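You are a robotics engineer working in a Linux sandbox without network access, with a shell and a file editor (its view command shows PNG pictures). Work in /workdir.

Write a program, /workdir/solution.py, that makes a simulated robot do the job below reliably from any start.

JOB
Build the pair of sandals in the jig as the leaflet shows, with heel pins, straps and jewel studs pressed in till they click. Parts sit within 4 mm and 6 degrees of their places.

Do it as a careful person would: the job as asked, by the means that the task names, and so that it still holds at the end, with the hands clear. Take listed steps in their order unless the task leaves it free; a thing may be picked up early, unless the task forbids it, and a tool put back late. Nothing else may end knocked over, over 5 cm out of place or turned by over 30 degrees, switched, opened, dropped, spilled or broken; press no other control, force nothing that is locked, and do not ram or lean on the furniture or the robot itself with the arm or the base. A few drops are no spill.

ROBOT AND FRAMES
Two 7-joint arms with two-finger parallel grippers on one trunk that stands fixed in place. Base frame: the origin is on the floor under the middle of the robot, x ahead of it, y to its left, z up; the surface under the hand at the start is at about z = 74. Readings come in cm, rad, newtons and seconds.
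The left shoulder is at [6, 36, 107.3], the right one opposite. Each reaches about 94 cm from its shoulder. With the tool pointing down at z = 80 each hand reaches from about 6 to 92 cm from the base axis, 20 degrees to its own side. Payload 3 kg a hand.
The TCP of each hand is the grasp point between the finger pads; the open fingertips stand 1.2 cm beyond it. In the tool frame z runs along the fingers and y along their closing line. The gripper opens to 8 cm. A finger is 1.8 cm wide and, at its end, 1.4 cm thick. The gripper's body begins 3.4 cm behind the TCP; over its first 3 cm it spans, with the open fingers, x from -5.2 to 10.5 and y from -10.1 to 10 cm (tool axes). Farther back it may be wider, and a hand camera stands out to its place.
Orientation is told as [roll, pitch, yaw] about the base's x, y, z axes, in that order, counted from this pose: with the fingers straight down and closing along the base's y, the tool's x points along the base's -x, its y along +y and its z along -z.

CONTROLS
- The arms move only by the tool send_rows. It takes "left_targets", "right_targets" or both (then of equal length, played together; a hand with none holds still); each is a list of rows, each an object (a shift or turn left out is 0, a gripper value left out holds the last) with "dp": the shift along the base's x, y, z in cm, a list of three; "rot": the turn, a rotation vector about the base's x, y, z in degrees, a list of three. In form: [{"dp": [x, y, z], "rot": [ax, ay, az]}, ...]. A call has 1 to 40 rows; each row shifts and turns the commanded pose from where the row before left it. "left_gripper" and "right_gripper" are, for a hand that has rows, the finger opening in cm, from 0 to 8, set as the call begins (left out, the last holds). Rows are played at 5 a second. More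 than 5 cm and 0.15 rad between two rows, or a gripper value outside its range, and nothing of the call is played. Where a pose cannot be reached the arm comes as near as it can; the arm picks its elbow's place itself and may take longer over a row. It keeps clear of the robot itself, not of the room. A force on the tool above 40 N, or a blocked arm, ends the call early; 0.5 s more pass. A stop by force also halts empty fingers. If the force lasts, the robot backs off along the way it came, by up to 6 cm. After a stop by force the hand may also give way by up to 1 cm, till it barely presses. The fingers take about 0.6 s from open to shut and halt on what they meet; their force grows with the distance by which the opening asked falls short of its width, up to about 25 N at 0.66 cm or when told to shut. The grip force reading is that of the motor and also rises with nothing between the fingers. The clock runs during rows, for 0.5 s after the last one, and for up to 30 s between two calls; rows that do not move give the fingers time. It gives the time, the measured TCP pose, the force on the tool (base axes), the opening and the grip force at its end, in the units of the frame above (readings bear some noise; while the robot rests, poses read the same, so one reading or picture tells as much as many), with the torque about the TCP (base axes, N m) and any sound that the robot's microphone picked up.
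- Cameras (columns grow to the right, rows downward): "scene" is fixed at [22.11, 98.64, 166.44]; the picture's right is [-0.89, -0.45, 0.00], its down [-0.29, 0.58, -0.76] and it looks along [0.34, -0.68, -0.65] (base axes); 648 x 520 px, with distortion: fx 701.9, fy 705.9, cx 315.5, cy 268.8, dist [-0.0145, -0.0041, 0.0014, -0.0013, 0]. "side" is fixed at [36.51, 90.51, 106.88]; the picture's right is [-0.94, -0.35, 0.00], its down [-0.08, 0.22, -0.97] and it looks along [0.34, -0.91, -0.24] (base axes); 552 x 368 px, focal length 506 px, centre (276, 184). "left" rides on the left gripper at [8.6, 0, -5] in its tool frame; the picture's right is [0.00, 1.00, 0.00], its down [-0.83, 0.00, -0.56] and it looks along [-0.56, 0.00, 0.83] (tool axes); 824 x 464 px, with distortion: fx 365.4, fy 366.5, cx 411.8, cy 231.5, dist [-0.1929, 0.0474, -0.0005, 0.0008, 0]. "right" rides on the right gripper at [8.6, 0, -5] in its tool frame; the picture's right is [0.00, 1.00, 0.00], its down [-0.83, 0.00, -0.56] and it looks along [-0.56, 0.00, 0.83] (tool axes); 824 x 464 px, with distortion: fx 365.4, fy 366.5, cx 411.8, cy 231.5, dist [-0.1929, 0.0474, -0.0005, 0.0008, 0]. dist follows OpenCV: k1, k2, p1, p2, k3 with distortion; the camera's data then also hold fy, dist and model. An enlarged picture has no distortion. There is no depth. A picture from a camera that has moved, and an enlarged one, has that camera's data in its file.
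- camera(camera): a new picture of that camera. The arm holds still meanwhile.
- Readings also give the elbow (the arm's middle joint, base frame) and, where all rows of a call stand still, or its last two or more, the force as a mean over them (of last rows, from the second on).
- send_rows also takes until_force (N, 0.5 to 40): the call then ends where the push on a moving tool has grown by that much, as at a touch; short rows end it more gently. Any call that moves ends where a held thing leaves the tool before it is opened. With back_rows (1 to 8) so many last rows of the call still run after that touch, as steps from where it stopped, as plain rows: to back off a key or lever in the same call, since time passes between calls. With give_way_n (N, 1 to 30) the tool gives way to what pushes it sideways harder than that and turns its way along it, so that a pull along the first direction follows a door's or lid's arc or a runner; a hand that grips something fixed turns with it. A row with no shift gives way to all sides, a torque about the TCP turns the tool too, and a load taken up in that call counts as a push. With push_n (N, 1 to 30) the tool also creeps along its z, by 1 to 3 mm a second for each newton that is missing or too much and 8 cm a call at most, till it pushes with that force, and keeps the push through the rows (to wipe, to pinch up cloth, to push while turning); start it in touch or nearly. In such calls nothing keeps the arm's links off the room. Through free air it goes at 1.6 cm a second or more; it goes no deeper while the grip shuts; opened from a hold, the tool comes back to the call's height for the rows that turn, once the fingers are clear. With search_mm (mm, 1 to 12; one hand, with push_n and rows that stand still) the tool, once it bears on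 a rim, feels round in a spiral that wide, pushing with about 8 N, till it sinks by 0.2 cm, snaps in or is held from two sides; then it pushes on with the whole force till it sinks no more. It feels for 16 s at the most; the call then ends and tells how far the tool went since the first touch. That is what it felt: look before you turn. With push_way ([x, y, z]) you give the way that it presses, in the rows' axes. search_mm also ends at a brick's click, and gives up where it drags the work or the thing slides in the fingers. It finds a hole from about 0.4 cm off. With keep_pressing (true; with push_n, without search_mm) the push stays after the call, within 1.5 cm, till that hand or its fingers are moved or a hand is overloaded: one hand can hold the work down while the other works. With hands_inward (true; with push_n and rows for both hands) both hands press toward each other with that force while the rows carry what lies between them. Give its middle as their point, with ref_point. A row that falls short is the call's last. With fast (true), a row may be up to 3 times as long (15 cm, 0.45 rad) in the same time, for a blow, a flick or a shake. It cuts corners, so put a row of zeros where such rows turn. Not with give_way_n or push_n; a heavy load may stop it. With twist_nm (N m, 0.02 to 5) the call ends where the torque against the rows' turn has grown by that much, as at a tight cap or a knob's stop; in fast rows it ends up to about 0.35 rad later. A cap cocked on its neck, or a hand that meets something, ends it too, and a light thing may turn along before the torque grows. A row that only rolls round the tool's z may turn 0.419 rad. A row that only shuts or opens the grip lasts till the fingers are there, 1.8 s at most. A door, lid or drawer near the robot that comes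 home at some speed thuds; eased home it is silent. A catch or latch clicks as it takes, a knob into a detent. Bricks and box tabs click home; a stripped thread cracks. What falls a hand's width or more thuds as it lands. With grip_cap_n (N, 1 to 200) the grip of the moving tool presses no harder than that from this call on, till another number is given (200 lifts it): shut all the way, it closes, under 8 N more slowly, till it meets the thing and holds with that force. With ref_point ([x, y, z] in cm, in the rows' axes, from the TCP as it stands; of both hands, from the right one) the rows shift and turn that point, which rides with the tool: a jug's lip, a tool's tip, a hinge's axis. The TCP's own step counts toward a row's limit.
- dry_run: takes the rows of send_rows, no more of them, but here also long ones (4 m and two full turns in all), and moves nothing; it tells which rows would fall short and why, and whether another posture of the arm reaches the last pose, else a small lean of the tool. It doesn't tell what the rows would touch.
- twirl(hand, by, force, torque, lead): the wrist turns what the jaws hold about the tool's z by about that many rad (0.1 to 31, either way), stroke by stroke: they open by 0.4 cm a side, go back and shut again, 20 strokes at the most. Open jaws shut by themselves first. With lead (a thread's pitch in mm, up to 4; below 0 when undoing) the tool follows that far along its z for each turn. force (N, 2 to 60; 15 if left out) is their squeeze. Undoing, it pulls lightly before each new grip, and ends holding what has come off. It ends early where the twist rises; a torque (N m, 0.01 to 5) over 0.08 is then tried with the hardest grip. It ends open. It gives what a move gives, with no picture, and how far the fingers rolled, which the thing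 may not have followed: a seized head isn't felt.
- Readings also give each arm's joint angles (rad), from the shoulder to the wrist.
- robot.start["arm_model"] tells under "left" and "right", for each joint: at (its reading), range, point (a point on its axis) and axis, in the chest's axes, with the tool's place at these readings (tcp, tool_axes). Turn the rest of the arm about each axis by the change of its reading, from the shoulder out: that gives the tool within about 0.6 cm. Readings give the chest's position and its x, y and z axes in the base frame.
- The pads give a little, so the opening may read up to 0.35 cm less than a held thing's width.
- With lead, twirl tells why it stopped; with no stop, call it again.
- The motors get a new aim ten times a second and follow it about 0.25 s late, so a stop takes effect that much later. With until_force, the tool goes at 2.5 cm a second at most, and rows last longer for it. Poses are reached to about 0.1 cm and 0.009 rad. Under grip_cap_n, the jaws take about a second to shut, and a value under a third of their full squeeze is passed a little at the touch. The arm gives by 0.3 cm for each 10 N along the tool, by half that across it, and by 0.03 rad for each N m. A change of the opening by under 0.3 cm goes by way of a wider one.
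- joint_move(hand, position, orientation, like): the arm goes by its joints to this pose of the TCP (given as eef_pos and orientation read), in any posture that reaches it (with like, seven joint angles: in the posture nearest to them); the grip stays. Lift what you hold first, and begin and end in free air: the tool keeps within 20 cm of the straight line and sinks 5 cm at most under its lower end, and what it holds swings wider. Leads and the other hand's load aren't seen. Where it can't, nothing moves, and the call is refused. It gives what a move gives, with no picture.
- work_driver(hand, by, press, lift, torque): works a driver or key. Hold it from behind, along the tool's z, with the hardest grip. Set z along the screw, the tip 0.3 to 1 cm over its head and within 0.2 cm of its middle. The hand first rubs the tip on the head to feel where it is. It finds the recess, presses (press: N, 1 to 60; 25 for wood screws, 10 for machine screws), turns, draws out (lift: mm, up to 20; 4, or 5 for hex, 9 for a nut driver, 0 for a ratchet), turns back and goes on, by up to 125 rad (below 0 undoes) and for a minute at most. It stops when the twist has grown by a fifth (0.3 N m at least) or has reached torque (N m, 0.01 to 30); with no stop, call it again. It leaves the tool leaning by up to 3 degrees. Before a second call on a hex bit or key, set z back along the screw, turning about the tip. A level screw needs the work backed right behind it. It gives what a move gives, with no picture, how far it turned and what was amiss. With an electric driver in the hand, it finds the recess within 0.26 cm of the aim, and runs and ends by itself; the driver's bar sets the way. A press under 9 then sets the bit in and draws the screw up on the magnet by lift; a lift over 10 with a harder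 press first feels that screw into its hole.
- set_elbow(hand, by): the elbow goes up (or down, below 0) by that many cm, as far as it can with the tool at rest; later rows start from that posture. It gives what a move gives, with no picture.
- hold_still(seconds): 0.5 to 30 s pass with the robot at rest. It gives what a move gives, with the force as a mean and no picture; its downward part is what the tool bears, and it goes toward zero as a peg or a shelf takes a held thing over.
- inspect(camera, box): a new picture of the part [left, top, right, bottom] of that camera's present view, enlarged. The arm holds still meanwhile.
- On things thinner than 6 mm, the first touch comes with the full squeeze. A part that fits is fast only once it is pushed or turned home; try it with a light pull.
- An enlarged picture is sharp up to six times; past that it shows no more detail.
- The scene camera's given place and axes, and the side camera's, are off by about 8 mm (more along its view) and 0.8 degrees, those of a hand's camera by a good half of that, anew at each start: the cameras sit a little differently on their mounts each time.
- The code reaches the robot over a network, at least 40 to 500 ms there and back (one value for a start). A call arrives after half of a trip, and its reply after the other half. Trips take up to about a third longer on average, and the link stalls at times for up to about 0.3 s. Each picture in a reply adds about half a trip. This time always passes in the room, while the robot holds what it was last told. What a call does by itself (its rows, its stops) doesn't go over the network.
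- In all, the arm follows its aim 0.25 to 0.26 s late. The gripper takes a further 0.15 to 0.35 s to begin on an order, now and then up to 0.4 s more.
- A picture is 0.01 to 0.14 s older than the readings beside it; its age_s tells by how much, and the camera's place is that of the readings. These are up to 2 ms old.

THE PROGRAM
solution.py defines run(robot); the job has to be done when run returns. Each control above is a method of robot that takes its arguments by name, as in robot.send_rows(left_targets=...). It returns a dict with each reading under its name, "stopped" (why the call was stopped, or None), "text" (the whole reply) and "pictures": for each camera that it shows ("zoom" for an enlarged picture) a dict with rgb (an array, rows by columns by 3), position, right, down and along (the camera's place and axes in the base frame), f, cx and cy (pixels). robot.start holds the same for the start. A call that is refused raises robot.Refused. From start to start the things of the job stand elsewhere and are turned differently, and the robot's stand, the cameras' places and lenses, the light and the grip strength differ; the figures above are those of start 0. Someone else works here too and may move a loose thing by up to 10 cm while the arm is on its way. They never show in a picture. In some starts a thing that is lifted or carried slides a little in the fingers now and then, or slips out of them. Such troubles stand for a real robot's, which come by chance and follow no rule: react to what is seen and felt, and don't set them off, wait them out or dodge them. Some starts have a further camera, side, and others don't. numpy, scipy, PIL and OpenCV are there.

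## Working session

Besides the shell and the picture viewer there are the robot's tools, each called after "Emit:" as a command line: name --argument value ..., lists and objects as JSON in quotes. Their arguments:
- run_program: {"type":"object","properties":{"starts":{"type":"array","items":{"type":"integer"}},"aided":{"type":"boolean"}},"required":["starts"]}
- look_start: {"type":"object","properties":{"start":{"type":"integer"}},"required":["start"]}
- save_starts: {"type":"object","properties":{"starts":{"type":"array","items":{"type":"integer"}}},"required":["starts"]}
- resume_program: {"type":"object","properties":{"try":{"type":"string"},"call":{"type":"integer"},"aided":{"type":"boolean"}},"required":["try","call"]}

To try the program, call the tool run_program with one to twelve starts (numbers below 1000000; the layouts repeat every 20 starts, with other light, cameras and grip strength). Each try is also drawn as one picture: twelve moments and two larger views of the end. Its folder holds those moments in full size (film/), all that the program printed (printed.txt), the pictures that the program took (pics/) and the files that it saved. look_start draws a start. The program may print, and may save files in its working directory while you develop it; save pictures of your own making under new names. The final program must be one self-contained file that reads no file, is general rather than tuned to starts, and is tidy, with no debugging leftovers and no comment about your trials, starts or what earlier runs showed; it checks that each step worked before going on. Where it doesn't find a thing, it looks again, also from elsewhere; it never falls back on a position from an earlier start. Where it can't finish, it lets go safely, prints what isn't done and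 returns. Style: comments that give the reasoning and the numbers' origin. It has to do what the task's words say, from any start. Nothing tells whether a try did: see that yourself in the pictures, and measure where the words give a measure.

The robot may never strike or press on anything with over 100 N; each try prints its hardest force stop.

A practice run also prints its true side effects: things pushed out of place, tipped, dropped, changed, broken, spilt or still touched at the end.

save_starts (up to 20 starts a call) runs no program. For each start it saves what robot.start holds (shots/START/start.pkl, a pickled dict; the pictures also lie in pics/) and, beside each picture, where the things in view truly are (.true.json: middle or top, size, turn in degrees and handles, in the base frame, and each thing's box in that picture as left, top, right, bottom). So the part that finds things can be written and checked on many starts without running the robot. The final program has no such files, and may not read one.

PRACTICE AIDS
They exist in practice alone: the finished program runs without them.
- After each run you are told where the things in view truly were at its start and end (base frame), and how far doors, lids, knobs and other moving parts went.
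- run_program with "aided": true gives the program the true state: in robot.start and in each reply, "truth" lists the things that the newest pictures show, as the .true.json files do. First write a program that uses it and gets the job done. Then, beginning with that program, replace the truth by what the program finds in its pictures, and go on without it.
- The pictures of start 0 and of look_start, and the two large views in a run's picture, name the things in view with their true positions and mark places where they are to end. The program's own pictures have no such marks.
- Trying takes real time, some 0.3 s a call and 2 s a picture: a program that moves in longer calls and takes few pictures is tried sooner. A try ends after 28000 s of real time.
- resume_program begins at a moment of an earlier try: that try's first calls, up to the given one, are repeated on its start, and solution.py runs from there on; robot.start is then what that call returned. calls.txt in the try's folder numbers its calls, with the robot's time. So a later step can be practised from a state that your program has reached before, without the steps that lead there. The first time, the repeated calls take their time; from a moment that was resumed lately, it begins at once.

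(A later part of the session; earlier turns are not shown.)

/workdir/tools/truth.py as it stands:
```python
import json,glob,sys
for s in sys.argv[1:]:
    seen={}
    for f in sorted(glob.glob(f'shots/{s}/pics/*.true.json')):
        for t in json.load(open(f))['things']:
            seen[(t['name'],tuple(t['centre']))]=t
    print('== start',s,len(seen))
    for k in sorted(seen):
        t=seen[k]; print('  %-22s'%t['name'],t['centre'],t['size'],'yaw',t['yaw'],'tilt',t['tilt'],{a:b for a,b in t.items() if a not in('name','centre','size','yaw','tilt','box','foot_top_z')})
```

```bash
cd /workdir; python3 tools/truth.py 10 11 12 13 14 15 16 17 18 19; python3 - <<'E'
from PIL import Image
for k in range(5):
    im=Image.new('RGB',(648*2,520*2))
    for i in range(4):
        im.paste(Image.open(f'shots/{k*4+i}/pics/000_scene.png'),((i%2)*648,(i//2)*520))
    im.save(f'view/scenes{k}.png')
E
```

```text
== start 10 16
  bent shank             [58.3, 37.4, 74.1] [10.3, 1.5, 3.4] yaw -13.0 tilt 18 {}
  bent shank             [62.0, -39.8, 75.2] [10.3, 1.5, 3.4] yaw -43.0 tilt 9 {}
  heel tip               [76.4, -7.7, 75.3] [4.0, 3.6, 1.8] yaw -94.0 tilt 0 {}
  heel tip               [80.2, 3.8, 75.3] [4.0, 3.6, 1.8] yaw 19.0 tilt 0 {}
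  jewel stud             [91.9, 26.8, 74.8] [2.0, 2.0, 1.6] yaw -122.0 tilt 0 {}
  left footbed           [61.1, 24.6, 77.2] [22.6, 7.7, 4.5] yaw 0.0 tilt 0 {}
  left slotted sole      [61.1, 13.5, 77.3] [22.6, 7.8, 4.6] yaw 0.0 tilt 0 {}
  low glitter strap      [72.8, 35.3, 75.9] [1.8, 6.2, 3.8] yaw -115.0 tilt 0 {}
  padded heel pin        [59.9, -2.2, 75.7] [3.4, 3.4, 5.2] yaw -104.0 tilt 71 {}
  padded heel pin        [86.6, 31.4, 76.6] [3.4, 3.4, 5.2] yaw 75.0 tilt 180 {}
  pegged heel            [78.8, -14.9, 76.6] [4.7, 5.1, 4.4] yaw -47.0 tilt 0 {}
  pegged heel            [79.4, 10.6, 76.6] [4.7, 5.1, 4.4] yaw 5.0 tilt 0 {}
  right footbed          [61.1, -30.6, 77.2] [22.6, 7.7, 4.5] yaw 0.0 tilt 0 {}
  right slotted sole     [61.1, -19.5, 77.3] [22.6, 7.8, 4.6] yaw 0.0 tilt 0 {}
  tall silver strap      [77.0, -29.8, 77.4] [2.4, 7.0, 5.5] yaw 0.0 tilt 0 {}
  tall silver strap      [79.8, 31.3, 77.0] [2.4, 7.0, 5.5] yaw -173.0 tilt 4 {}
== start 11 16
  bent shank             [49.2, 48.1, 74.1] [10.3, 1.5, 3.4] yaw -178.0 tilt 18 {}
  bent shank             [83.8, -17.6, 74.6] [10.3, 1.5, 3.4] yaw -6.0 tilt 12 {}
  heel tip               [79.0, 10.7, 75.3] [4.0, 3.6, 1.8] yaw -7.0 tilt 0 {}
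  heel tip               [80.3, 3.1, 75.3] [4.0, 3.6, 1.8] yaw 2.0 tilt 0 {}
  jewel stud             [66.3, 48.3, 74.8] [2.0, 2.0, 1.6] yaw 104.0 tilt 0 {}
  left footbed           [61.1, 34.6, 77.2] [22.6, 7.7, 4.5] yaw 0.0 tilt 0 {}
  left slotted sole      [60.2, 7.1, 76.6] [22.6, 7.8, 4.6] yaw -137.0 tilt 14 {}
  low glitter strap      [93.2, 35.1, 75.9] [1.8, 6.2, 3.8] yaw 86.0 tilt 0 {}
  padded heel pin        [70.1, 23.1, 75.7] [3.4, 3.4, 5.2] yaw 141.0 tilt 79 {}
  padded heel pin        [93.6, -23.1, 74.9] [3.4, 3.4, 5.2] yaw 17.0 tilt 71 {}
  pegged heel            [79.0, 21.5, 76.6] [4.7, 5.1, 4.4] yaw 10.0 tilt 0 {}
  pegged heel            [79.6, -4.6, 76.6] [4.7, 5.1, 4.4] yaw 5.0 tilt 0 {}
  right footbed          [61.1, -20.6, 77.2] [22.6, 7.7, 4.5] yaw 0.0 tilt 0 {}
  right slotted sole     [61.1, -9.5, 77.3] [22.6, 7.8, 4.6] yaw 0.0 tilt 0 {}
  tall silver strap      [67.9, -29.2, 77.2] [2.4, 7.0, 5.5] yaw 120.0 tilt 0 {}
  tall silver strap      [73.6, 46.4, 77.0] [2.4, 7.0, 5.5] yaw -63.0 tilt 4 {}
== start 12 16
  bent shank             [50.0, -34.8, 74.1] [10.3, 1.5, 3.4] yaw -174.0 tilt 18 {}
  bent shank             [61.4, 45.8, 75.0] [10.3, 1.5, 3.4] yaw 66.0 tilt 83 {}
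  heel tip               [77.9, 8.9, 75.3] [4.0, 3.6, 1.8] yaw 57.0 tilt 0 {}
  heel tip               [78.3, -4.7, 75.3] [4.0, 3.6, 1.8] yaw -134.0 tilt 0 {}
  jewel stud             [56.0, 26.9, 75.2] [2.0, 2.0, 1.6] yaw 131.0 tilt 0 {}
  left footbed           [61.1, 34.6, 77.2] [22.6, 7.7, 4.5] yaw 0.0 tilt 0 {}
  left slotted sole      [55.1, 11.5, 76.8] [22.6, 7.8, 4.6] yaw 180.0 tilt 19 {}
  low glitter strap      [75.2, 22.1, 76.3] [1.8, 6.2, 3.8] yaw 78.0 tilt 0 {}
  padded heel pin        [66.8, -0.2, 75.7] [3.4, 3.4, 5.2] yaw 109.0 tilt 71 {}
  padded heel pin        [75.0, 49.4, 74.9] [3.4, 3.4, 5.2] yaw 100.0 tilt 71 {}
  pegged heel            [89.2, -30.3, 76.2] [4.7, 5.1, 4.4] yaw 26.0 tilt 0 {}
  pegged heel            [90.6, 33.2, 76.2] [4.7, 5.1, 4.4] yaw 80.0 tilt 0 {}
  right footbed          [61.1, -20.6, 77.2] [22.6, 7.7, 4.5] yaw 0.0 tilt 0 {}
  right slotted sole     [61.1, -9.5, 77.3] [22.6, 7.8, 4.6] yaw 0.0 tilt 0 {}
  tall silver strap      [56.0, -0.5, 77.6] [2.4, 7.0, 5.5] yaw 109.0 tilt 0 {}
  tall silver strap      [80.0, 41.9, 77.0] [2.4, 7.0, 5.5] yaw -69.0 tilt 4 {}
== start 13 16
  bent shank             [46.9, 43.8, 74.3] [10.3, 1.5, 3.4] yaw -70.0 tilt 24 {}
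  bent shank             [73.1, -38.9, 74.1] [10.3, 1.5, 3.4] yaw 8.0 tilt 18 {}
  heel tip               [72.8, 19.2, 75.3] [4.0, 3.6, 1.8] yaw 115.0 tilt 0 {}
  heel tip               [80.2, -5.2, 75.3] [4.0, 3.6, 1.8] yaw -2.0 tilt 0 {}
  jewel stud             [85.0, 38.0, 74.8] [2.0, 2.0, 1.6] yaw -83.0 tilt 0 {}
  left footbed           [61.1, 29.6, 77.2] [22.6, 7.7, 4.5] yaw 0.0 tilt 0 {}
  left slotted sole      [53.9, 2.1, 76.7] [22.6, 7.8, 4.6] yaw 121.0 tilt 18 {}
  low glitter strap      [67.4, 43.5, 75.9] [1.8, 6.2, 3.8] yaw 12.0 tilt 0 {}
  padded heel pin        [67.4, 6.5, 75.7] [3.4, 3.4, 5.2] yaw -168.0 tilt 71 {}
  padded heel pin        [78.6, -13.1, 75.3] [3.4, 3.4, 5.2] yaw 99.0 tilt 71 {}
  pegged heel            [60.3, 20.8, 76.6] [4.7, 5.1, 4.4] yaw 147.0 tilt 0 {}
  pegged heel            [88.1, 43.9, 76.2] [4.7, 5.1, 4.4] yaw -87.0 tilt 0 {}
  right footbed          [61.1, -25.6, 77.2] [22.6, 7.7, 4.5] yaw 0.0 tilt 0 {}
  right slotted sole     [61.1, -14.5, 77.3] [22.6, 7.8, 4.6] yaw 0.0 tilt 0 {}
  tall silver strap      [82.2, -30.7, 77.0] [2.4, 7.0, 5.5] yaw -111.0 tilt 4 {}
  tall silver strap      [91.2, 29.5, 76.8] [2.4, 7.0, 5.5] yaw 167.0 tilt 0 {}
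== start 14 16
  bent shank             [55.7, 32.8, 77.5] [10.3, 1.5, 3.4] yaw 0.0 tilt 0 {}
  bent shank             [59.2, -39.4, 75.0] [10.3, 1.5, 3.4] yaw -148.0 tilt 82 {}
  heel tip               [76.8, 13.2, 75.3] [4.0, 3.6, 1.8] yaw -163.0 tilt 0 {}
  heel tip               [77.3, 5.8, 75.3] [4.0, 3.6, 1.8] yaw -146.0 tilt 0 {}
  jewel stud             [49.4, 39.8, 74.8] [2.0, 2.0, 1.6] yaw 39.0 tilt 0 {}
  left footbed           [61.1, 24.6, 77.2] [22.6, 7.7, 4.5] yaw 0.0 tilt 0 {}
  left slotted sole      [61.1, 13.5, 77.3] [22.6, 7.8, 4.6] yaw 0.0 tilt 0 {}
  low glitter strap      [77.1, 18.8, 75.3] [1.8, 6.2, 3.8] yaw 66.0 tilt 90 {}
  padded heel pin        [69.0, 34.6, 75.2] [3.4, 3.4, 5.2] yaw -164.0 tilt 76 {}
  padded heel pin        [71.7, -44.5, 74.9] [3.4, 3.4, 5.2] yaw 30.0 tilt 71 {}
  pegged heel            [60.6, -21.2, 76.6] [4.7, 5.1, 4.4] yaw 97.0 tilt 0 {}
  pegged heel            [79.7, 38.7, 76.2] [4.7, 5.1, 4.4] yaw 162.0 tilt 0 {}
  right footbed          [61.1, -30.6, 77.2] [22.6, 7.7, 4.5] yaw 0.0 tilt 0 {}
  right slotted sole     [62.5, -8.0, 76.6] [22.6, 7.8, 4.6] yaw -176.0 tilt 14 {}
  tall silver strap      [64.1, 0.9, 77.6] [2.4, 7.0, 5.5] yaw 98.0 tilt 0 {}
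  tall silver strap      [81.1, -42.7, 76.8] [2.4, 7.0, 5.5] yaw -23.0 tilt 0 {}
== start 15 16
  bent shank             [48.6, 31.3, 77.0] [10.3, 1.5, 3.4] yaw 171.0 tilt 15 {}
  bent shank             [49.7, -41.6, 74.1] [10.3, 1.5, 3.4] yaw -180.0 tilt 18 {}
  heel tip               [79.0, 1.9, 75.3] [4.0, 3.6, 1.8] yaw 1.0 tilt 0 {}
  heel tip               [79.6, -8.5, 75.3] [4.0, 3.6, 1.8] yaw -20.0 tilt 0 {}
  jewel stud             [69.7, 2.3, 75.6] [2.0, 2.0, 1.6] yaw 99.0 tilt 0 {}
  left footbed           [61.1, 24.6, 77.2] [22.6, 7.7, 4.5] yaw 0.0 tilt 0 {}
  left slotted sole      [51.1, 0.7, 77.3] [22.6, 7.8, 4.6] yaw -109.0 tilt 0 {}
  low glitter strap      [84.5, 38.2, 75.9] [1.8, 6.2, 3.8] yaw -164.0 tilt 0 {}
  padded heel pin        [64.2, -2.0, 75.7] [3.4, 3.4, 5.2] yaw -53.0 tilt 71 {}
  padded heel pin        [78.8, -30.2, 76.1] [3.4, 3.4, 5.2] yaw 24.0 tilt 83 {}
  pegged heel            [72.4, 14.6, 76.6] [4.7, 5.1, 4.4] yaw -15.0 tilt 0 {}
  pegged heel            [75.5, -46.0, 76.2] [4.7, 5.1, 4.4] yaw -104.0 tilt 0 {}
  right footbed          [61.1, -30.6, 77.2] [22.6, 7.7, 4.5] yaw 0.0 tilt 0 {}
  right slotted sole     [65.9, -19.9, 76.8] [22.6, 7.8, 4.6] yaw 0.0 tilt 16 {}
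  tall silver strap      [64.6, -42.0, 77.0] [2.4, 7.0, 5.5] yaw 49.0 tilt 4 {}
  tall silver strap      [88.4, 28.0, 76.8] [2.4, 7.0, 5.5] yaw -21.0 tilt 0 {}
== start 16 16
  bent shank             [48.2, -4.9, 76.9] [10.3, 1.5, 3.4] yaw 157.0 tilt 14 {}
  bent shank             [55.8, 47.8, 77.5] [10.3, 1.5, 3.4] yaw 0.0 tilt 0 {}
  heel tip               [78.7, 9.3, 75.3] [4.0, 3.6, 1.8] yaw -2.0 tilt 0 {}
  heel tip               [80.0, 16.2, 75.3] [4.0, 3.6, 1.8] yaw 0.0 tilt 0 {}
  jewel stud             [88.2, 41.7, 74.8] [2.0, 2.0, 1.6] yaw -100.0 tilt 0 {}
  left footbed           [61.1, 39.6, 77.2] [22.6, 7.7, 4.5] yaw 0.0 tilt 0 {}
  left slotted sole      [61.1, 28.5, 77.3] [22.6, 7.8, 4.6] yaw 0.0 tilt 0 {}
  low glitter strap      [67.5, 47.6, 76.3] [1.8, 6.2, 3.8] yaw 116.0 tilt 0 {}
  padded heel pin        [71.4, 16.0, 75.7] [3.4, 3.4, 5.2] yaw 136.0 tilt 71 {}
  padded heel pin        [82.0, -27.5, 74.9] [3.4, 3.4, 5.2] yaw -15.0 tilt 71 {}
  pegged heel            [57.4, -3.9, 76.6] [4.7, 5.1, 4.4] yaw 129.0 tilt 0 {}
  pegged heel            [79.5, 23.2, 76.6] [4.7, 5.1, 4.4] yaw 0.0 tilt 0 {}
  right footbed          [61.1, -15.6, 77.2] [22.6, 7.7, 4.5] yaw 0.0 tilt 0 {}
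  right slotted sole     [50.8, 10.5, 76.7] [22.6, 7.8, 4.6] yaw 18.0 tilt 22 {}
  tall silver strap      [78.6, 51.2, 76.8] [2.4, 7.0, 5.5] yaw -163.0 tilt 0 {}
  tall silver strap      [93.2, -16.6, 76.8] [2.4, 7.0, 5.5] yaw 60.0 tilt 0 {}
== start 17 16
  bent shank             [57.2, -30.9, 74.3] [10.3, 1.5, 3.4] yaw -79.0 tilt 15 {}
  bent shank             [82.4, 44.9, 74.3] [10.3, 1.5, 3.4] yaw 79.0 tilt 15 {}
  heel tip               [79.5, 11.8, 75.3] [4.0, 3.6, 1.8] yaw -6.0 tilt 0 {}
  heel tip               [91.8, -18.5, 74.9] [4.0, 3.6, 1.8] yaw 160.0 tilt 0 {}
  jewel stud             [75.2, 44.3, 74.8] [2.0, 2.0, 1.6] yaw 81.0 tilt 0 {}
  left footbed           [61.1, 34.6, 77.2] [22.6, 7.7, 4.5] yaw 0.0 tilt 0 {}
  left slotted sole      [61.1, 23.5, 77.3] [22.6, 7.8, 4.6] yaw 0.0 tilt 0 {}
  low glitter strap      [94.9, 34.5, 75.9] [1.8, 6.2, 3.8] yaw -60.0 tilt 0 {}
  padded heel pin        [59.5, 7.7, 75.7] [3.4, 3.4, 5.2] yaw -3.0 tilt 71 {}
  padded heel pin        [71.1, 11.8, 75.7] [3.4, 3.4, 5.2] yaw -89.0 tilt 71 {}
  pegged heel            [78.9, -5.7, 76.6] [4.7, 5.1, 4.4] yaw -131.0 tilt 0 {}
  pegged heel            [79.9, 18.5, 76.6] [4.7, 5.1, 4.4] yaw -1.0 tilt 0 {}
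  right footbed          [61.1, -20.6, 77.2] [22.6, 7.7, 4.5] yaw 0.0 tilt 0 {}
  right slotted sole     [61.1, -9.5, 77.3] [22.6, 7.8, 4.6] yaw 0.0 tilt 0 {}
  tall silver strap      [72.1, 3.5, 77.6] [2.4, 7.0, 5.5] yaw 28.0 tilt 0 {}
  tall silver strap      [83.6, -33.2, 76.8] [2.4, 7.0, 5.5] yaw 122.0 tilt 0 {}
== start 18 16
  bent shank             [49.6, 50.2, 74.1] [10.3, 1.5, 3.4] yaw -114.0 tilt 18 {}
  bent shank             [62.9, -34.1, 74.3] [10.3, 1.5, 3.4] yaw 89.0 tilt 20 {}
  heel tip               [91.7, -21.0, 74.9] [4.0, 3.6, 1.8] yaw 128.0 tilt 0 {}
  heel tip               [93.6, 35.0, 74.9] [4.0, 3.6, 1.8] yaw 34.0 tilt 0 {}
  jewel stud             [68.6, 48.3, 74.8] [2.0, 2.0, 1.6] yaw 22.0 tilt 0 {}
  left footbed           [61.1, 34.6, 77.2] [22.6, 7.7, 4.5] yaw 0.0 tilt 0 {}
  left slotted sole      [61.1, 23.5, 77.3] [22.6, 7.8, 4.6] yaw 0.0 tilt 0 {}
  low glitter strap      [71.4, 42.2, 76.1] [1.8, 6.2, 3.8] yaw -66.0 tilt 4 {}
  padded heel pin        [56.0, 5.6, 75.7] [3.4, 3.4, 5.2] yaw 170.0 tilt 71 {}
  padded heel pin        [66.6, 2.5, 75.7] [3.4, 3.4, 5.2] yaw 133.0 tilt 71 {}
  pegged heel            [76.1, -10.3, 76.6] [4.7, 5.1, 4.4] yaw -5.0 tilt 0 {}
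  pegged heel            [79.8, 18.9, 76.6] [4.7, 5.1, 4.4] yaw 2.0 tilt 0 {}
  right footbed          [61.1, -20.6, 77.2] [22.6, 7.7, 4.5] yaw 0.0 tilt 0 {}
  right slotted sole     [46.7, 1.4, 76.3] [22.6, 7.8, 4.6] yaw -98.0 tilt 17 {}
  tall silver strap      [79.6, -37.4, 76.8] [2.4, 7.0, 5.5] yaw 164.0 tilt 0 {}
  tall silver strap      [79.6, 10.5, 77.2] [2.4, 7.0, 5.5] yaw -140.0 tilt 0 {}
== start 19 16
  bent shank             [50.9, -34.0, 74.1] [10.3, 1.5, 3.4] yaw 17.0 tilt 18 {}
  bent shank             [69.6, 44.3, 74.3] [10.3, 1.5, 3.4] yaw 110.0 tilt 15 {}
  heel tip               [77.1, 16.7, 75.3] [4.0, 3.6, 1.8] yaw 6.0 tilt 0 {}
  heel tip               [80.2, 9.3, 75.3] [4.0, 3.6, 1.8] yaw -131.0 tilt 0 {}
  jewel stud             [76.9, 29.9, 76.4] [2.0, 2.0, 1.6] yaw -103.0 tilt 0 {}
  left footbed           [61.1, 34.6, 77.2] [22.6, 7.7, 4.5] yaw 0.0 tilt 0 {}
  left slotted sole      [53.2, 8.1, 76.6] [22.6, 7.8, 4.6] yaw -7.0 tilt 22 {}
  low glitter strap      [70.1, 4.3, 76.7] [1.8, 6.2, 3.8] yaw 166.0 tilt 0 {}
  padded heel pin        [55.2, 17.3, 75.3] [3.4, 3.4, 5.2] yaw 65.0 tilt 62 {}
  padded heel pin        [92.4, -25.8, 74.9] [3.4, 3.4, 5.2] yaw 164.0 tilt 71 {}
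  pegged heel            [73.2, 24.0, 76.6] [4.7, 5.1, 4.4] yaw 175.0 tilt 0 {}
  pegged heel            [78.5, -2.9, 76.6] [4.7, 5.1, 4.4] yaw -179.0 tilt 0 {}
  right footbed          [61.1, -20.6, 77.2] [22.6, 7.7, 4.5] yaw 0.0 tilt 0 {}
  right slotted sole     [61.1, -9.5, 77.3] [22.6, 7.8, 4.6] yaw 0.0 tilt 0 {}
  tall silver strap      [61.7, 17.9, 77.4] [2.4, 7.0, 5.5] yaw -177.0 tilt 4 {}
  tall silver strap      [69.2, -30.0, 77.0] [2.4, 7.0, 5.5] yaw -137.0 tilt 4 {}
```

View /workdir/view/scenes0.png

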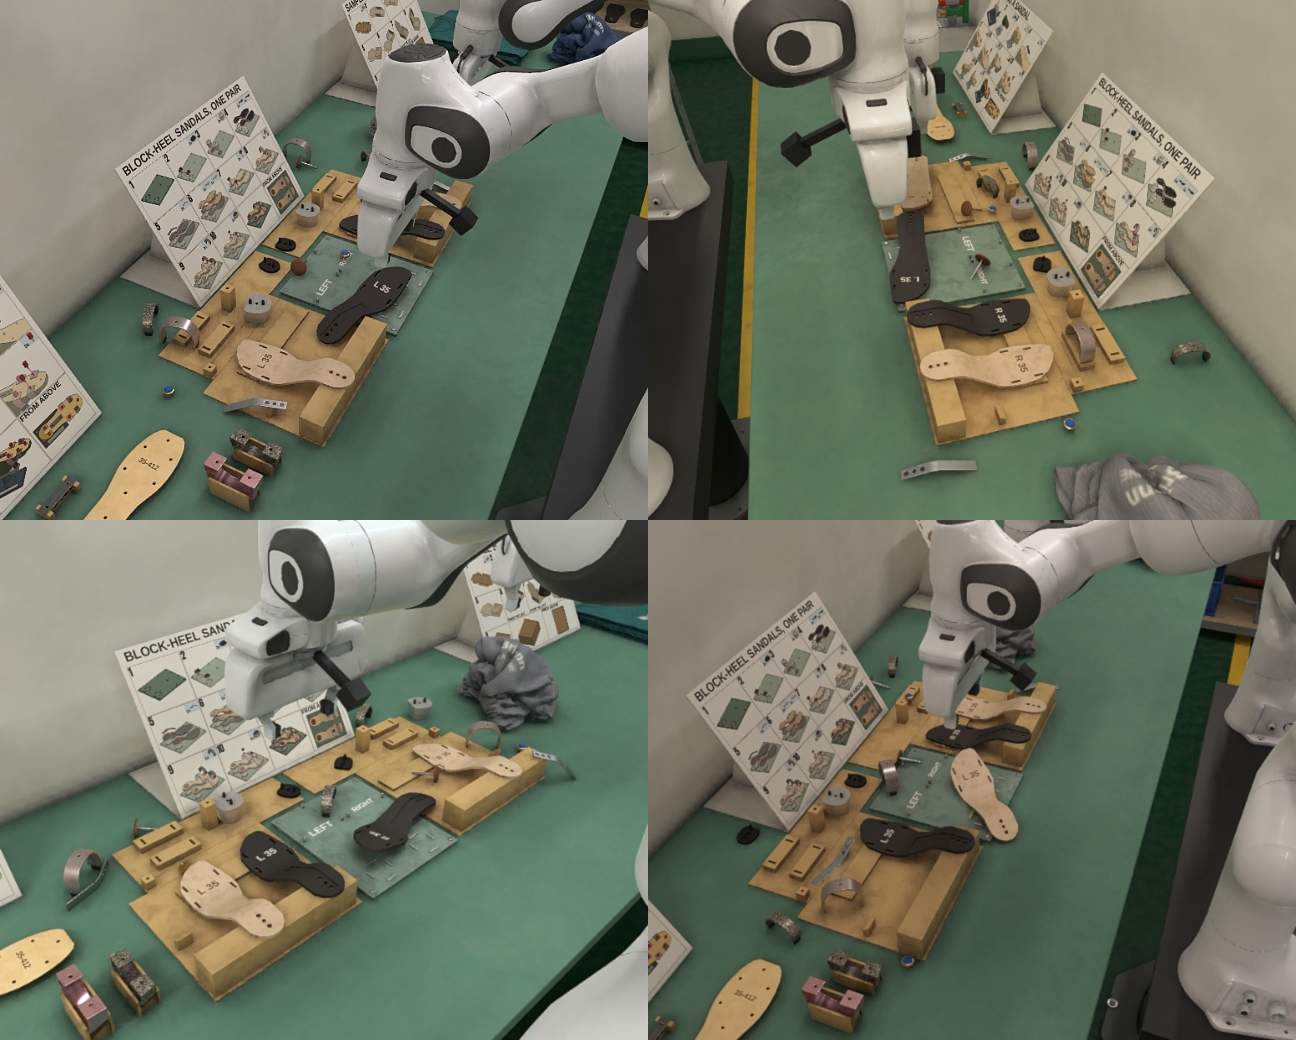

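```bash
cd /workdir; cat > tools/xlib.py <<'E'
import numpy as np, pickle, time, json
from scipy.spatial.transform import Rotation as Rot
R0 = np.diag([-1.0, 1.0, -1.0])
def rpy2R(o): return Rot.from_euler('xyz', o).as_matrix() @ R0
def RZ(d): return Rot.from_euler('z', d, degrees=True).as_matrix()
def RY(d): return Rot.from_euler('y', d, degrees=True).as_matrix()
def RX(d): return Rot.from_euler('x', d, degrees=True).as_matrix()
class X:
    def __init__(s, robot):
        s.r = robot; s.last = robot.start; s.n = 0
    def pose(s, h):
        return np.array(s.last[h + '_eef_pos'], float), rpy2R(s.last[h + '_orientation'])
    def rows(s, h, p, R, step=4.5, astep=8.0):
        p0, R0_ = s.pose(h)
        d = np.array(p, float) - p0
        rv = Rot.from_matrix(R @ R0_.T).as_rotvec(degrees=True)
        n = int(max(1, np.ceil(np.linalg.norm(d) / step), np.ceil(np.linalg.norm(rv) / astep)))
        return [dict(dp=(d / n).tolist(), rot=(rv / n).tolist()) for _ in range(n)]
    def go(s, h, p, R, grip=None, step=4.5, astep=8.0, **kw):
        rows = s.rows(h, p, R, step, astep)
        while rows:
            a = {h + '_targets': rows[:40]}; rows = rows[40:]
            if grip is not None: a[h + '_gripper'] = grip
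            s.last = s.r.send_rows(**a, **kw)
            if s.last['stopped']: print('stopped', s.last['stopped']); break
        return s.last
    def snap(s, cam, name, box=None):
        r = s.r.camera(camera=cam) if box is None else s.r.inspect(camera=cam, box=box)
        pic = r['pictures'][cam if box is None else 'zoom']
        pickle.dump(dict(pic=pic, truth=r.get('truth'), rd={k: v for k, v in r.items() if k not in ('pictures', 'truth')}), open(name + '.pkl', 'wb'))
        return r
E
cat tools/xlib.py > solution.py; cat >> solution.py <<'E'
def run(robot):
    x = X(robot)
    r = x.go('left', [62, 2, 104], RY(-25) @ R0)
    print(r['text']); print({k: (v if k != 'pictures' else list(v)) for k, v in r.items() if k != 'text'})
    r = x.snap('left', 'a0'); print(r['text'])
    r = x.go('left', [70, 2, 106], RY(-25) @ R0)
    r = x.snap('left', 'a1')
    for i, b in enumerate([[200, 100, 420, 280], [400, 100, 620, 280], [200, 250, 420, 430], [400, 250, 620, 430]]):
        r = x.snap('left', 'z%d' % i, b)
        print(r['text'], {k: (v if k != 'rgb' else v.shape) for k, v in r['pictures']['zoom'].items()})
E
```

```text
(no output)
```

Emit:
run_program --starts '[0]' --aided true

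```text
start 0: the program ran to its end; ended at 6 s after 8 calls; force stops 0; side effects: none; picture: runs/003_start0/film.png
truly, at the start (base frame, cm): heel tip middle [78.9, 6.4, 75.3], turned -14.0 degrees; pegged heel middle [73.5, 19.8, 76.6], turned 22.0 degrees; left slotted sole middle [57.1, 9.2, 76.7], turned -105.0 degrees; bent shank middle [63.0, 38.9, 75.2], turned 22.0 degrees; left footbed middle [61.1, 29.6, 77.2], turned 0.0 degrees; heel tip middle [79.3, -1.1, 75.3], turned 2.0 degrees; pegged heel middle [79.1, -10.7, 76.6], turned 2.0 degrees; right slotted sole middle [61.1, -14.5, 77.3], turned 0.0 degrees; bent shank middle [60.0, -37.8, 74.1], turned -174.0 degrees; right footbed middle [61.1, -25.6, 77.2], turned 0.0 degrees; padded heel pin middle [72.9, 3.8, 75.7], turned -174.0 degrees; tall silver strap middle [82.5, 32.2, 77.0], turned -75.0 degrees; low glitter strap middle [90.1, 30.7, 75.9], turned 28.0 degrees; jewel stud middle [77.6, 42.4, 74.8], turned -3.0 degrees; padded heel pin middle [89.9, -30.7, 74.9], turned 37.0 degrees; tall silver strap middle [93.8, -32.3, 76.8], turned 97.0 degrees
truly, at the end (base frame, cm): heel tip middle [78.9, 6.4, 75.3], turned -14.0 degrees; pegged heel middle [73.5, 19.8, 76.6], turned 22.0 degrees; left slotted sole middle [57.1, 9.2, 76.7], turned -105.0 degrees; bent shank middle [63.0, 38.9, 75.2], turned 22.0 degrees; left footbed middle [61.1, 29.6, 77.2], turned 0.0 degrees; heel tip middle [79.3, -1.1, 75.3], turned 2.0 degrees; pegged heel middle [79.1, -10.7, 76.6], turned 2.0 degrees; right slotted sole middle [61.1, -14.5, 77.3], turned 0.0 degrees; bent shank middle [60.0, -37.8, 74.1], turned -174.0 degrees; right footbed middle [61.1, -25.6, 77.2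], turned 0.0 degrees; padded heel pin middle [72.9, 3.8, 75.7], turned -174.0 degrees; tall silver strap middle [82.5, 32.2, 77.0], turned -75.0 degrees; low glitter strap middle [90.1, 30.7, 75.9], turned 28.0 degrees; jewel stud middle [77.6, 42.4, 74.8], turned -3.0 degrees; padded heel pin middle [89.9, -30.7, 74.9], turned 37.0 degrees; tall silver strap middle [93.8, -32.3, 76.8], turned 97.0 degrees
: 2.0, 'tilt': 0, 'foot_top_z': [74.4, 78.8]}, {'name': 'right slotted sole', 'centre': [61.1, -14.5, 77.3], 'size': [22.6, 7.8, 4.6], 'yaw': 0.0, 'tilt': 0, 'foot_top_z': [75.0, 79.6]}, {'name': 'bent shank', 'centre': [60.0, -37.8, 74.1], 'size': [10.3, 1.5, 3.4], 'yaw': -174.0, 'tilt': 18, 'foot_top_z': [70.9, 77.3]}, {'name': 'right footbed', 'centre': [61.1, -25.6, 77.2], 'size': [22.6, 7.7, 4.5], 'yaw': 0.0, 'tilt': 0, 'foot_top_z': [75.0, 79.5]}, {'name': 'padded heel pin', 'centre': [72.9, 3.8, 75.7], 'size': [3.4, 3.4, 5.2], 'yaw': -174.0, 'tilt': 71, 'foot_top_z': [73.3, 78.2]}, {'name': 'tall silver strap', 'centre': [82.5, 32.2, 77.0], 'size': [2.4, 7.0, 5.5], 'yaw': -75.0, 'tilt': 4, 'foot_top_z': [74.0, 80.0]}, {'name': 'low glitter strap', 'centre': [90.1, 30.7, 75.9], 'size': [1.8, 6.2, 3.8], 'yaw': 28.0, 'tilt': 0, 'foot_top_z': [74.0, 77.8]}, {'name': 'jewel stud', 'centre': [77.6, 42.4, 74.8], 'size': [2.0, 2.0, 1.6], 'yaw': -3.0, 'tilt': 0, 'foot_top_z': [74.0, 75.6]}, {'name': 'padded heel pin', 'centre': [89.9, -30.7, 74.9], 'size': [3.4, 3.4, 5.2], 'yaw': 37.0, 'tilt': 71, 'foot_top_z': [72.4, 77.5]}, {'name': 'tall silver strap', 'centre': [93.8, -32.3, 76.8], 'size': [2.4, 7.0, 5.5], 'yaw': 97.0, 'tilt': 0, 'foot_top_z': [74.0, 79.5]}], 'pictures': []}
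taken
2.33 times; it has an f, cx and cy of its own {'position': array([ 60.06,   1.86, 106.85]), 'right': array([0.0071, 1.    , 0.005 ]), 'down': array([ 0.5073, -0.008 ,  0.8617]), 'along': array([ 0.8617, -0.0036, -0.5073]), 'f': 853.1, 'cx': 675.6, 'cy': 338.0, 'age_s': 0.036, 'rgb': (460, 824, 3)}
2.35 times; it has an f, cx and cy of its own {'position': array([ 60.05,   1.86, 106.85]), 'right': array([0.0071, 1.    , 0.005 ]), 'down': array([ 0.5073, -0.008 ,  0.8617]), 'along': array([ 0.8617, -0.0036, -0.5073]), 'f': 857.5, 'cx': 158.0, 'cy': 337.8, 'age_s': 0.031, 'rgb': (460, 824, 3)}
2.20 times; it has an f, cx and cy of its own {'position': array([ 60.05,   1.86, 106.85]), 'right': array([0.0071, 1.    , 0.005 ]), 'down': array([ 0.5073, -0.0079,  0.8617]), 'along': array([ 0.8617, -0.0036, -0.5073]), 'f': 803.8, 'cx': 670.4, 'cy': -40.7, 'age_s': 0.043, 'rgb': (460, 824, 3)}
2.21 times; it has an f, cx and cy of its own {'position': array([ 60.05,   1.86, 106.85]), 'right': array([0.0071, 1.    , 0.005 ]), 'down': array([ 0.5073, -0.008 ,  0.8617]), 'along': array([ 0.8617, -0.0036, -0.5073]), 'f': 809.3, 'cx': 162.9, 'cy': -41.1, 'age_s': 0.022, 'rgb': (460, 824, 3)}
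```

```bash
cd /workdir; ls -R runs/003_start0; cut -c1-600 runs/003_start0/printed.txt | head -60; cat runs/003_start0/calls.txt
```

```text
runs/003_start0:
a0.pkl
a1.pkl
calls.txt
film
film.png
pics
printed.txt
solution.py
z0.pkl
z1.pkl
z2.pkl
z3.pkl

runs/003_start0/film:
00_0s.png
01_0s.png
02_0s.png
03_5s.png
04_5s.png
05_5s.png
06_5s.png
07_5s.png
08_5s.png
09_6s.png
10_6s.png
11_6s.png

runs/003_start0/pics:
000_left.json
000_left.png
000_right.json
000_right.png
000_scene.json
000_scene.png
000_side.json
000_side.png
002_left.json
002_left.png
004_left.json
004_left.png
005_zoom.json
005_zoom.png
007_zoom.json
007_zoom.png
008_zoom.json
008_zoom.png
009_zoom.json
009_zoom.png
time_s: 2.6
left_eef_pos: [61.78, 2.42, 104.21]
left_orientation: [-0.002, -0.435, 0.005]
left_wrist_force: [-0.2, -0.5, -0.4]
left_ft_torque: [0.06, 0.0, 0.0]
left_opening: 8.01
left_gripper_force: 0.0
left_joint angles: [0.286, 0.197, 0.295, 2.014, -0.501, 0.623, 0.932]
left_elbow: [18.54, 29.85, 136.71]
right_eef_pos: [52.98, -27.76, 102.82]
right_orientation: [0.0, 0.0, 0.0]
right_wrist_force: [-0.1, 0.9, 0.0]
right_ft_torque: [-0.01, 0.0, 0.03]
right_opening: 8.0
right_gripper_force: 0.1
right_joint angles: [0.091, -0.159, 0.08, 2.368, 0.016, 0.932, 0.161]
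right_elbow: [8.79, -35.47, 139.79]
left joints allow a turn about the tool's z of: [4.712, -1.222]
chest position: [0.01, -0.01, 107.3]
chest axes: [[1.0, 0.0, 0.0], [0.0, 1.0, 0.0], [0.0, 0.0, 1.0]]
{'stopped': None, 'time_s': 2.6, 'left_eef_pos': [61.78, 2.42, 104.21], 'left_orientation': [-0.002, -0.435, 0.005], 'left_wrist_force': [-0.2, -0.5, -0.4], 'left_ft_torque': [0.06, 0.0, 0.0], 'left_opening': 8.01, 'left_gripper_force': 0.0, 'left_joint angles': [0.286, 0.197, 0.295, 2.014, -0.501, 0.623, 0.932], 'left_elbow': [18.54, 29.85, 136.71], 'right_eef_pos': [52.98, -27.76, 102.82], 'right_orientation': [0.0, 0.0, 0.0], 'right_wrist_force': [-0.1, 0.9, 0.0], 'right_ft_torque': [-0.01, 0.0, 0.03], 'right_opening': 8.0, 'right_gripper_force': 0.1, 'right_joint angles': [0.091, -0.159, 0
taken
2.33 times; it has an f, cx and cy of its own {'position': array([ 60.06,   1.86, 106.85]), 'right': array([0.0071, 1.    , 0.005 ]), 'down': array([ 0.5073, -0.008 ,  0.8617]), 'along': array([ 0.8617, -0.0036, -0.5073]), 'f': 853.1, 'cx': 675.6, 'cy': 338.0, 'age_s': 0.036, 'rgb': (460, 824, 3)}
2.35 times; it has an f, cx and cy of its own {'position': array([ 60.05,   1.86, 106.85]), 'right': array([0.0071, 1.    , 0.005 ]), 'down': array([ 0.5073, -0.008 ,  0.8617]), 'along': array([ 0.8617, -0.0036, -0.5073]), 'f': 857.5, 'cx': 158.0, 'cy': 337.8, 'age_s': 0.031, 'rgb': (460, 824, 3)}
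2.20 times; it has an f, cx and cy of its own {'position': array([ 60.05,   1.86, 106.85]), 'right': array([0.0071, 1.    , 0.005 ]), 'down': array([ 0.5073, -0.0079,  0.8617]), 'along': array([ 0.8617, -0.0036, -0.5073]), 'f': 803.8, 'cx': 670.4, 'cy': -40.7, 'age_s': 0.043, 'rgb': (460, 824, 3)}
2.21 times; it has an f, cx and cy of its own {'position': array([ 60.05,   1.86, 106.85]), 'right': array([0.0071, 1.    , 0.005 ]), 'down': array([ 0.5073, -0.008 ,  0.8617]), 'along': array([ 0.8617, -0.0036, -0.5073]), 'f': 809.3, 'cx': 162.9, 'cy': -41.1, 'age_s': 0.022, 'rgb': (460, 824, 3)}
1 2.6 s send_rows
2 2.8 s camera
3 4.8 s send_rows
4 4.9 s camera
5 5.2 s inspect
6 5.5 s inspect
7 5.8 s inspect
8 6.1 s inspect
```

View /workdir/runs/003_start0/film.png

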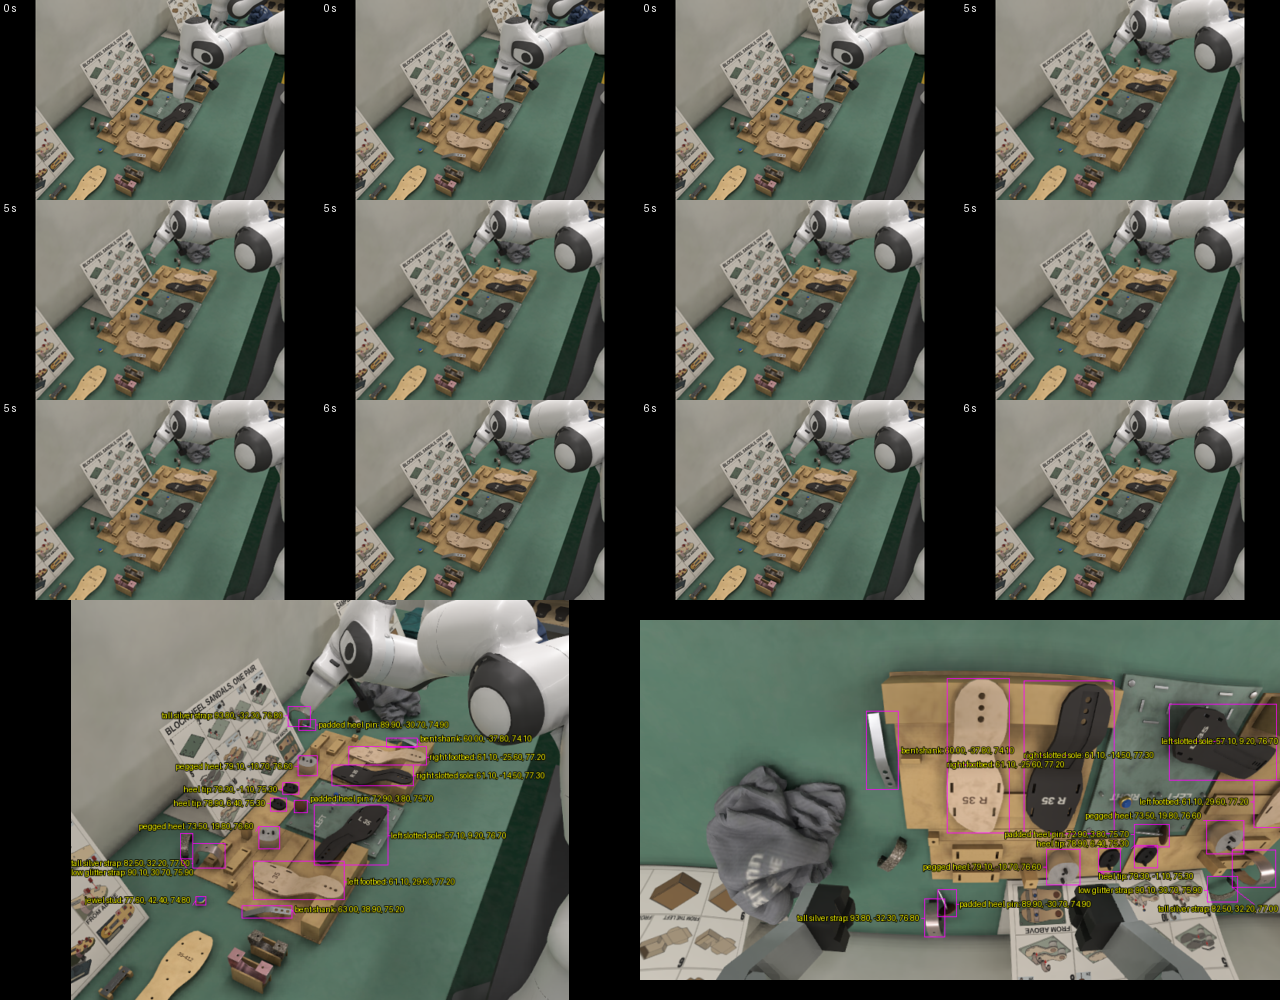

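```bash
cd /workdir; python3 - <<'E'
from PIL import Image
d='runs/003_start0/pics/'
im=Image.new('RGB',(824*2,464*3))
for i,n in enumerate(['002_left','004_left','009_zoom','008_zoom','007_zoom','005_zoom']):
    im.paste(Image.open(d+n+'.png').rotate(180),((i%2)*824,(i//2)*464))
im.save('view/a.png')
E
```

```text
(no output)
```

View /workdir/view/a.png

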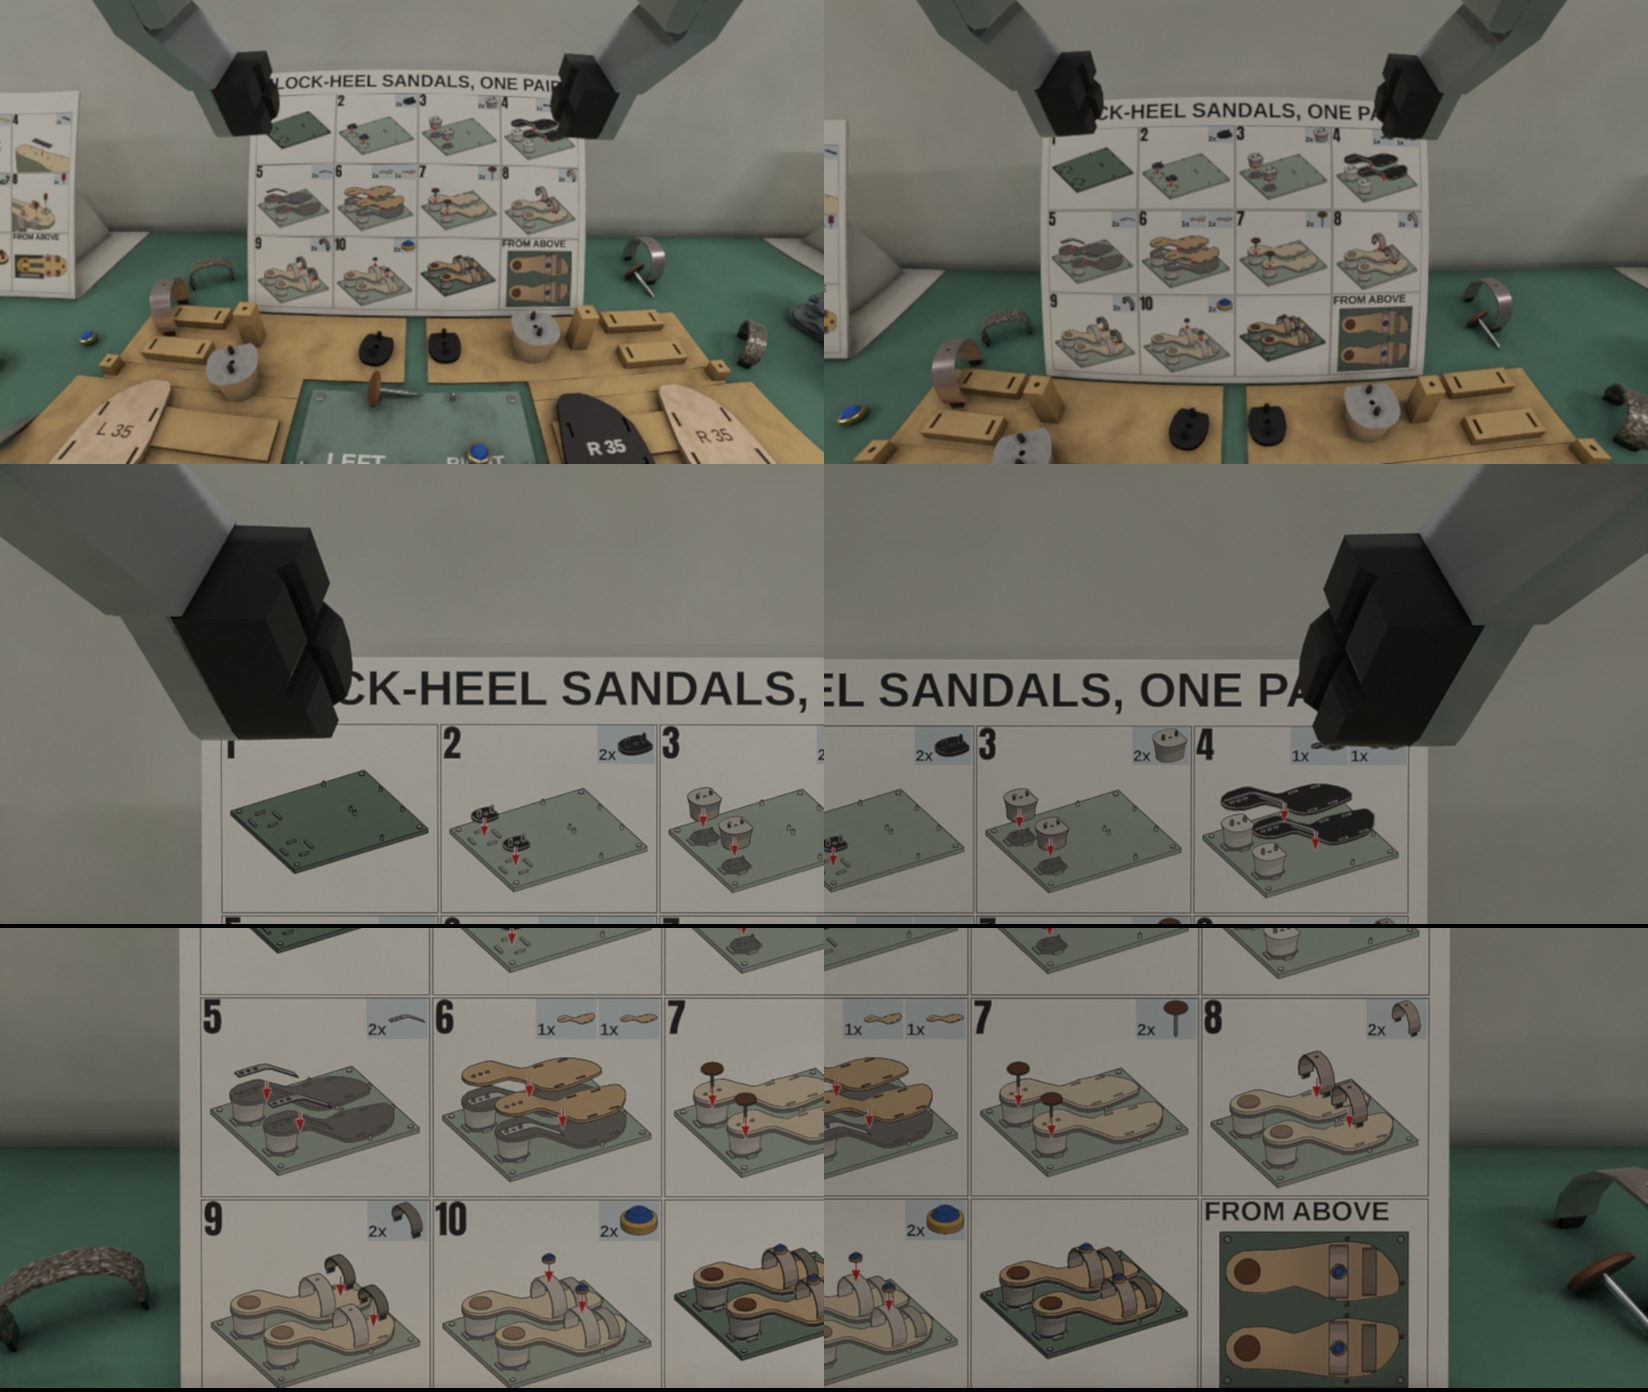

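```bash
cd /workdir; cat >> tools/xlib.py <<'E'
    def campose(s, h):
        p, R = s.pose(h)
        return p + R @ np.array([8.6, 0, -5]), R @ CAMR
    def zoom_at(s, h, P, half, name):
        """zoomed picture around world point P showing +-half cm vertically"""
        c, Rc = s.campose(h)
        q = Rc.T @ (np.array(P, float) - c)
        I = s.r.start['pictures'][h]
        k = I['dist']; x, y = q[0] / q[2], q[1] / q[2]; r2 = x * x + y * y
        g = 1 + k[0] * r2 + k[1] * r2 * r2
        u, v = I['cx'] + I['f'] * x * g, I['cy'] + I['fy'] * y * g
        hv = max(half / q[2] * I['f'] * g, 20); hu = hv * 1.7
        H, W = I['rgb'].shape[:2]
        b = [int(max(0, u - hu)), int(max(0, v - hv)), int(min(W, u + hu)), int(min(H, v + hv))]
        return s.snap(h, name, b)
    def look(s, h, P, dist, yaw, pitch, off=14.0):
        """tool yaw/pitch; put P on a ray `off` degrees above the picture centre"""
        R = RZ(yaw) @ RY(pitch) @ R0
        Rc = R @ CAMR
        ray = Rc @ np.array([0, -np.sin(np.radians(off)), np.cos(np.radians(off))])
        c = np.array(P, float) - ray * dist
        return c - R @ np.array([8.6, 0, -5]), R
a_ = np.arctan2(0.5629, 0.8265)
CAMR = np.array([[0, 1, 0], [-np.cos(a_), 0, -np.sin(a_)], [-np.sin(a_), 0, np.cos(a_)]]).T
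E
cat tools/xlib.py > solution.py; cat >> solution.py <<'E'
def run(robot):
    x = X(robot)
    r = x.go('left', [72, 2, 104], RY(-25) @ R0)
    r = x.snap('left', 'a1')
    r = x.go('left', [70, 2, 106], RY(-25) @ R0)
    # panels
    for i in range(3):
        for j in range(4):
            u = 824 - (265 + 94 * j); v = 464 - (168 + 85 * i)
            x.snap('left', 'p%d%d' % (i, j), [u - 50, v - 45, u + 50, v + 45])
    x.go('left', [55, 22, 104], R0)
    # view the left gripper with the right camera and fixed cameras
    x.go('right', [55, -10, 110], RX(50) @ RZ(90) @ R0)
    print(x.last['text'])
    x.snap('right', 'g0')
    x.zoom_at('right', [55, 22, 108], 10, 'g1')
    x.go('left', [55, 22, 104], RZ(-90) @ R0)
    x.zoom_at('right', [55, 22, 108], 10, 'g2')
    x.zoom_at('right', [55, 22, 105], 4, 'g3')
    x.go('left', [55, 22, 104], RZ(-90) @ R0, grip=0)
    x.last = robot.hold_still(seconds=1)
    x.zoom_at('right', [55, 22, 105], 4, 'g4')
    x.snap('left', 'g5')
    x.go('left', [55, 22, 104], R0, grip=3)
    x.zoom_at('right', [55, 22, 105], 4, 'g6')
    x.snap('left', 'g7')
E
```

```text
(no output)
```

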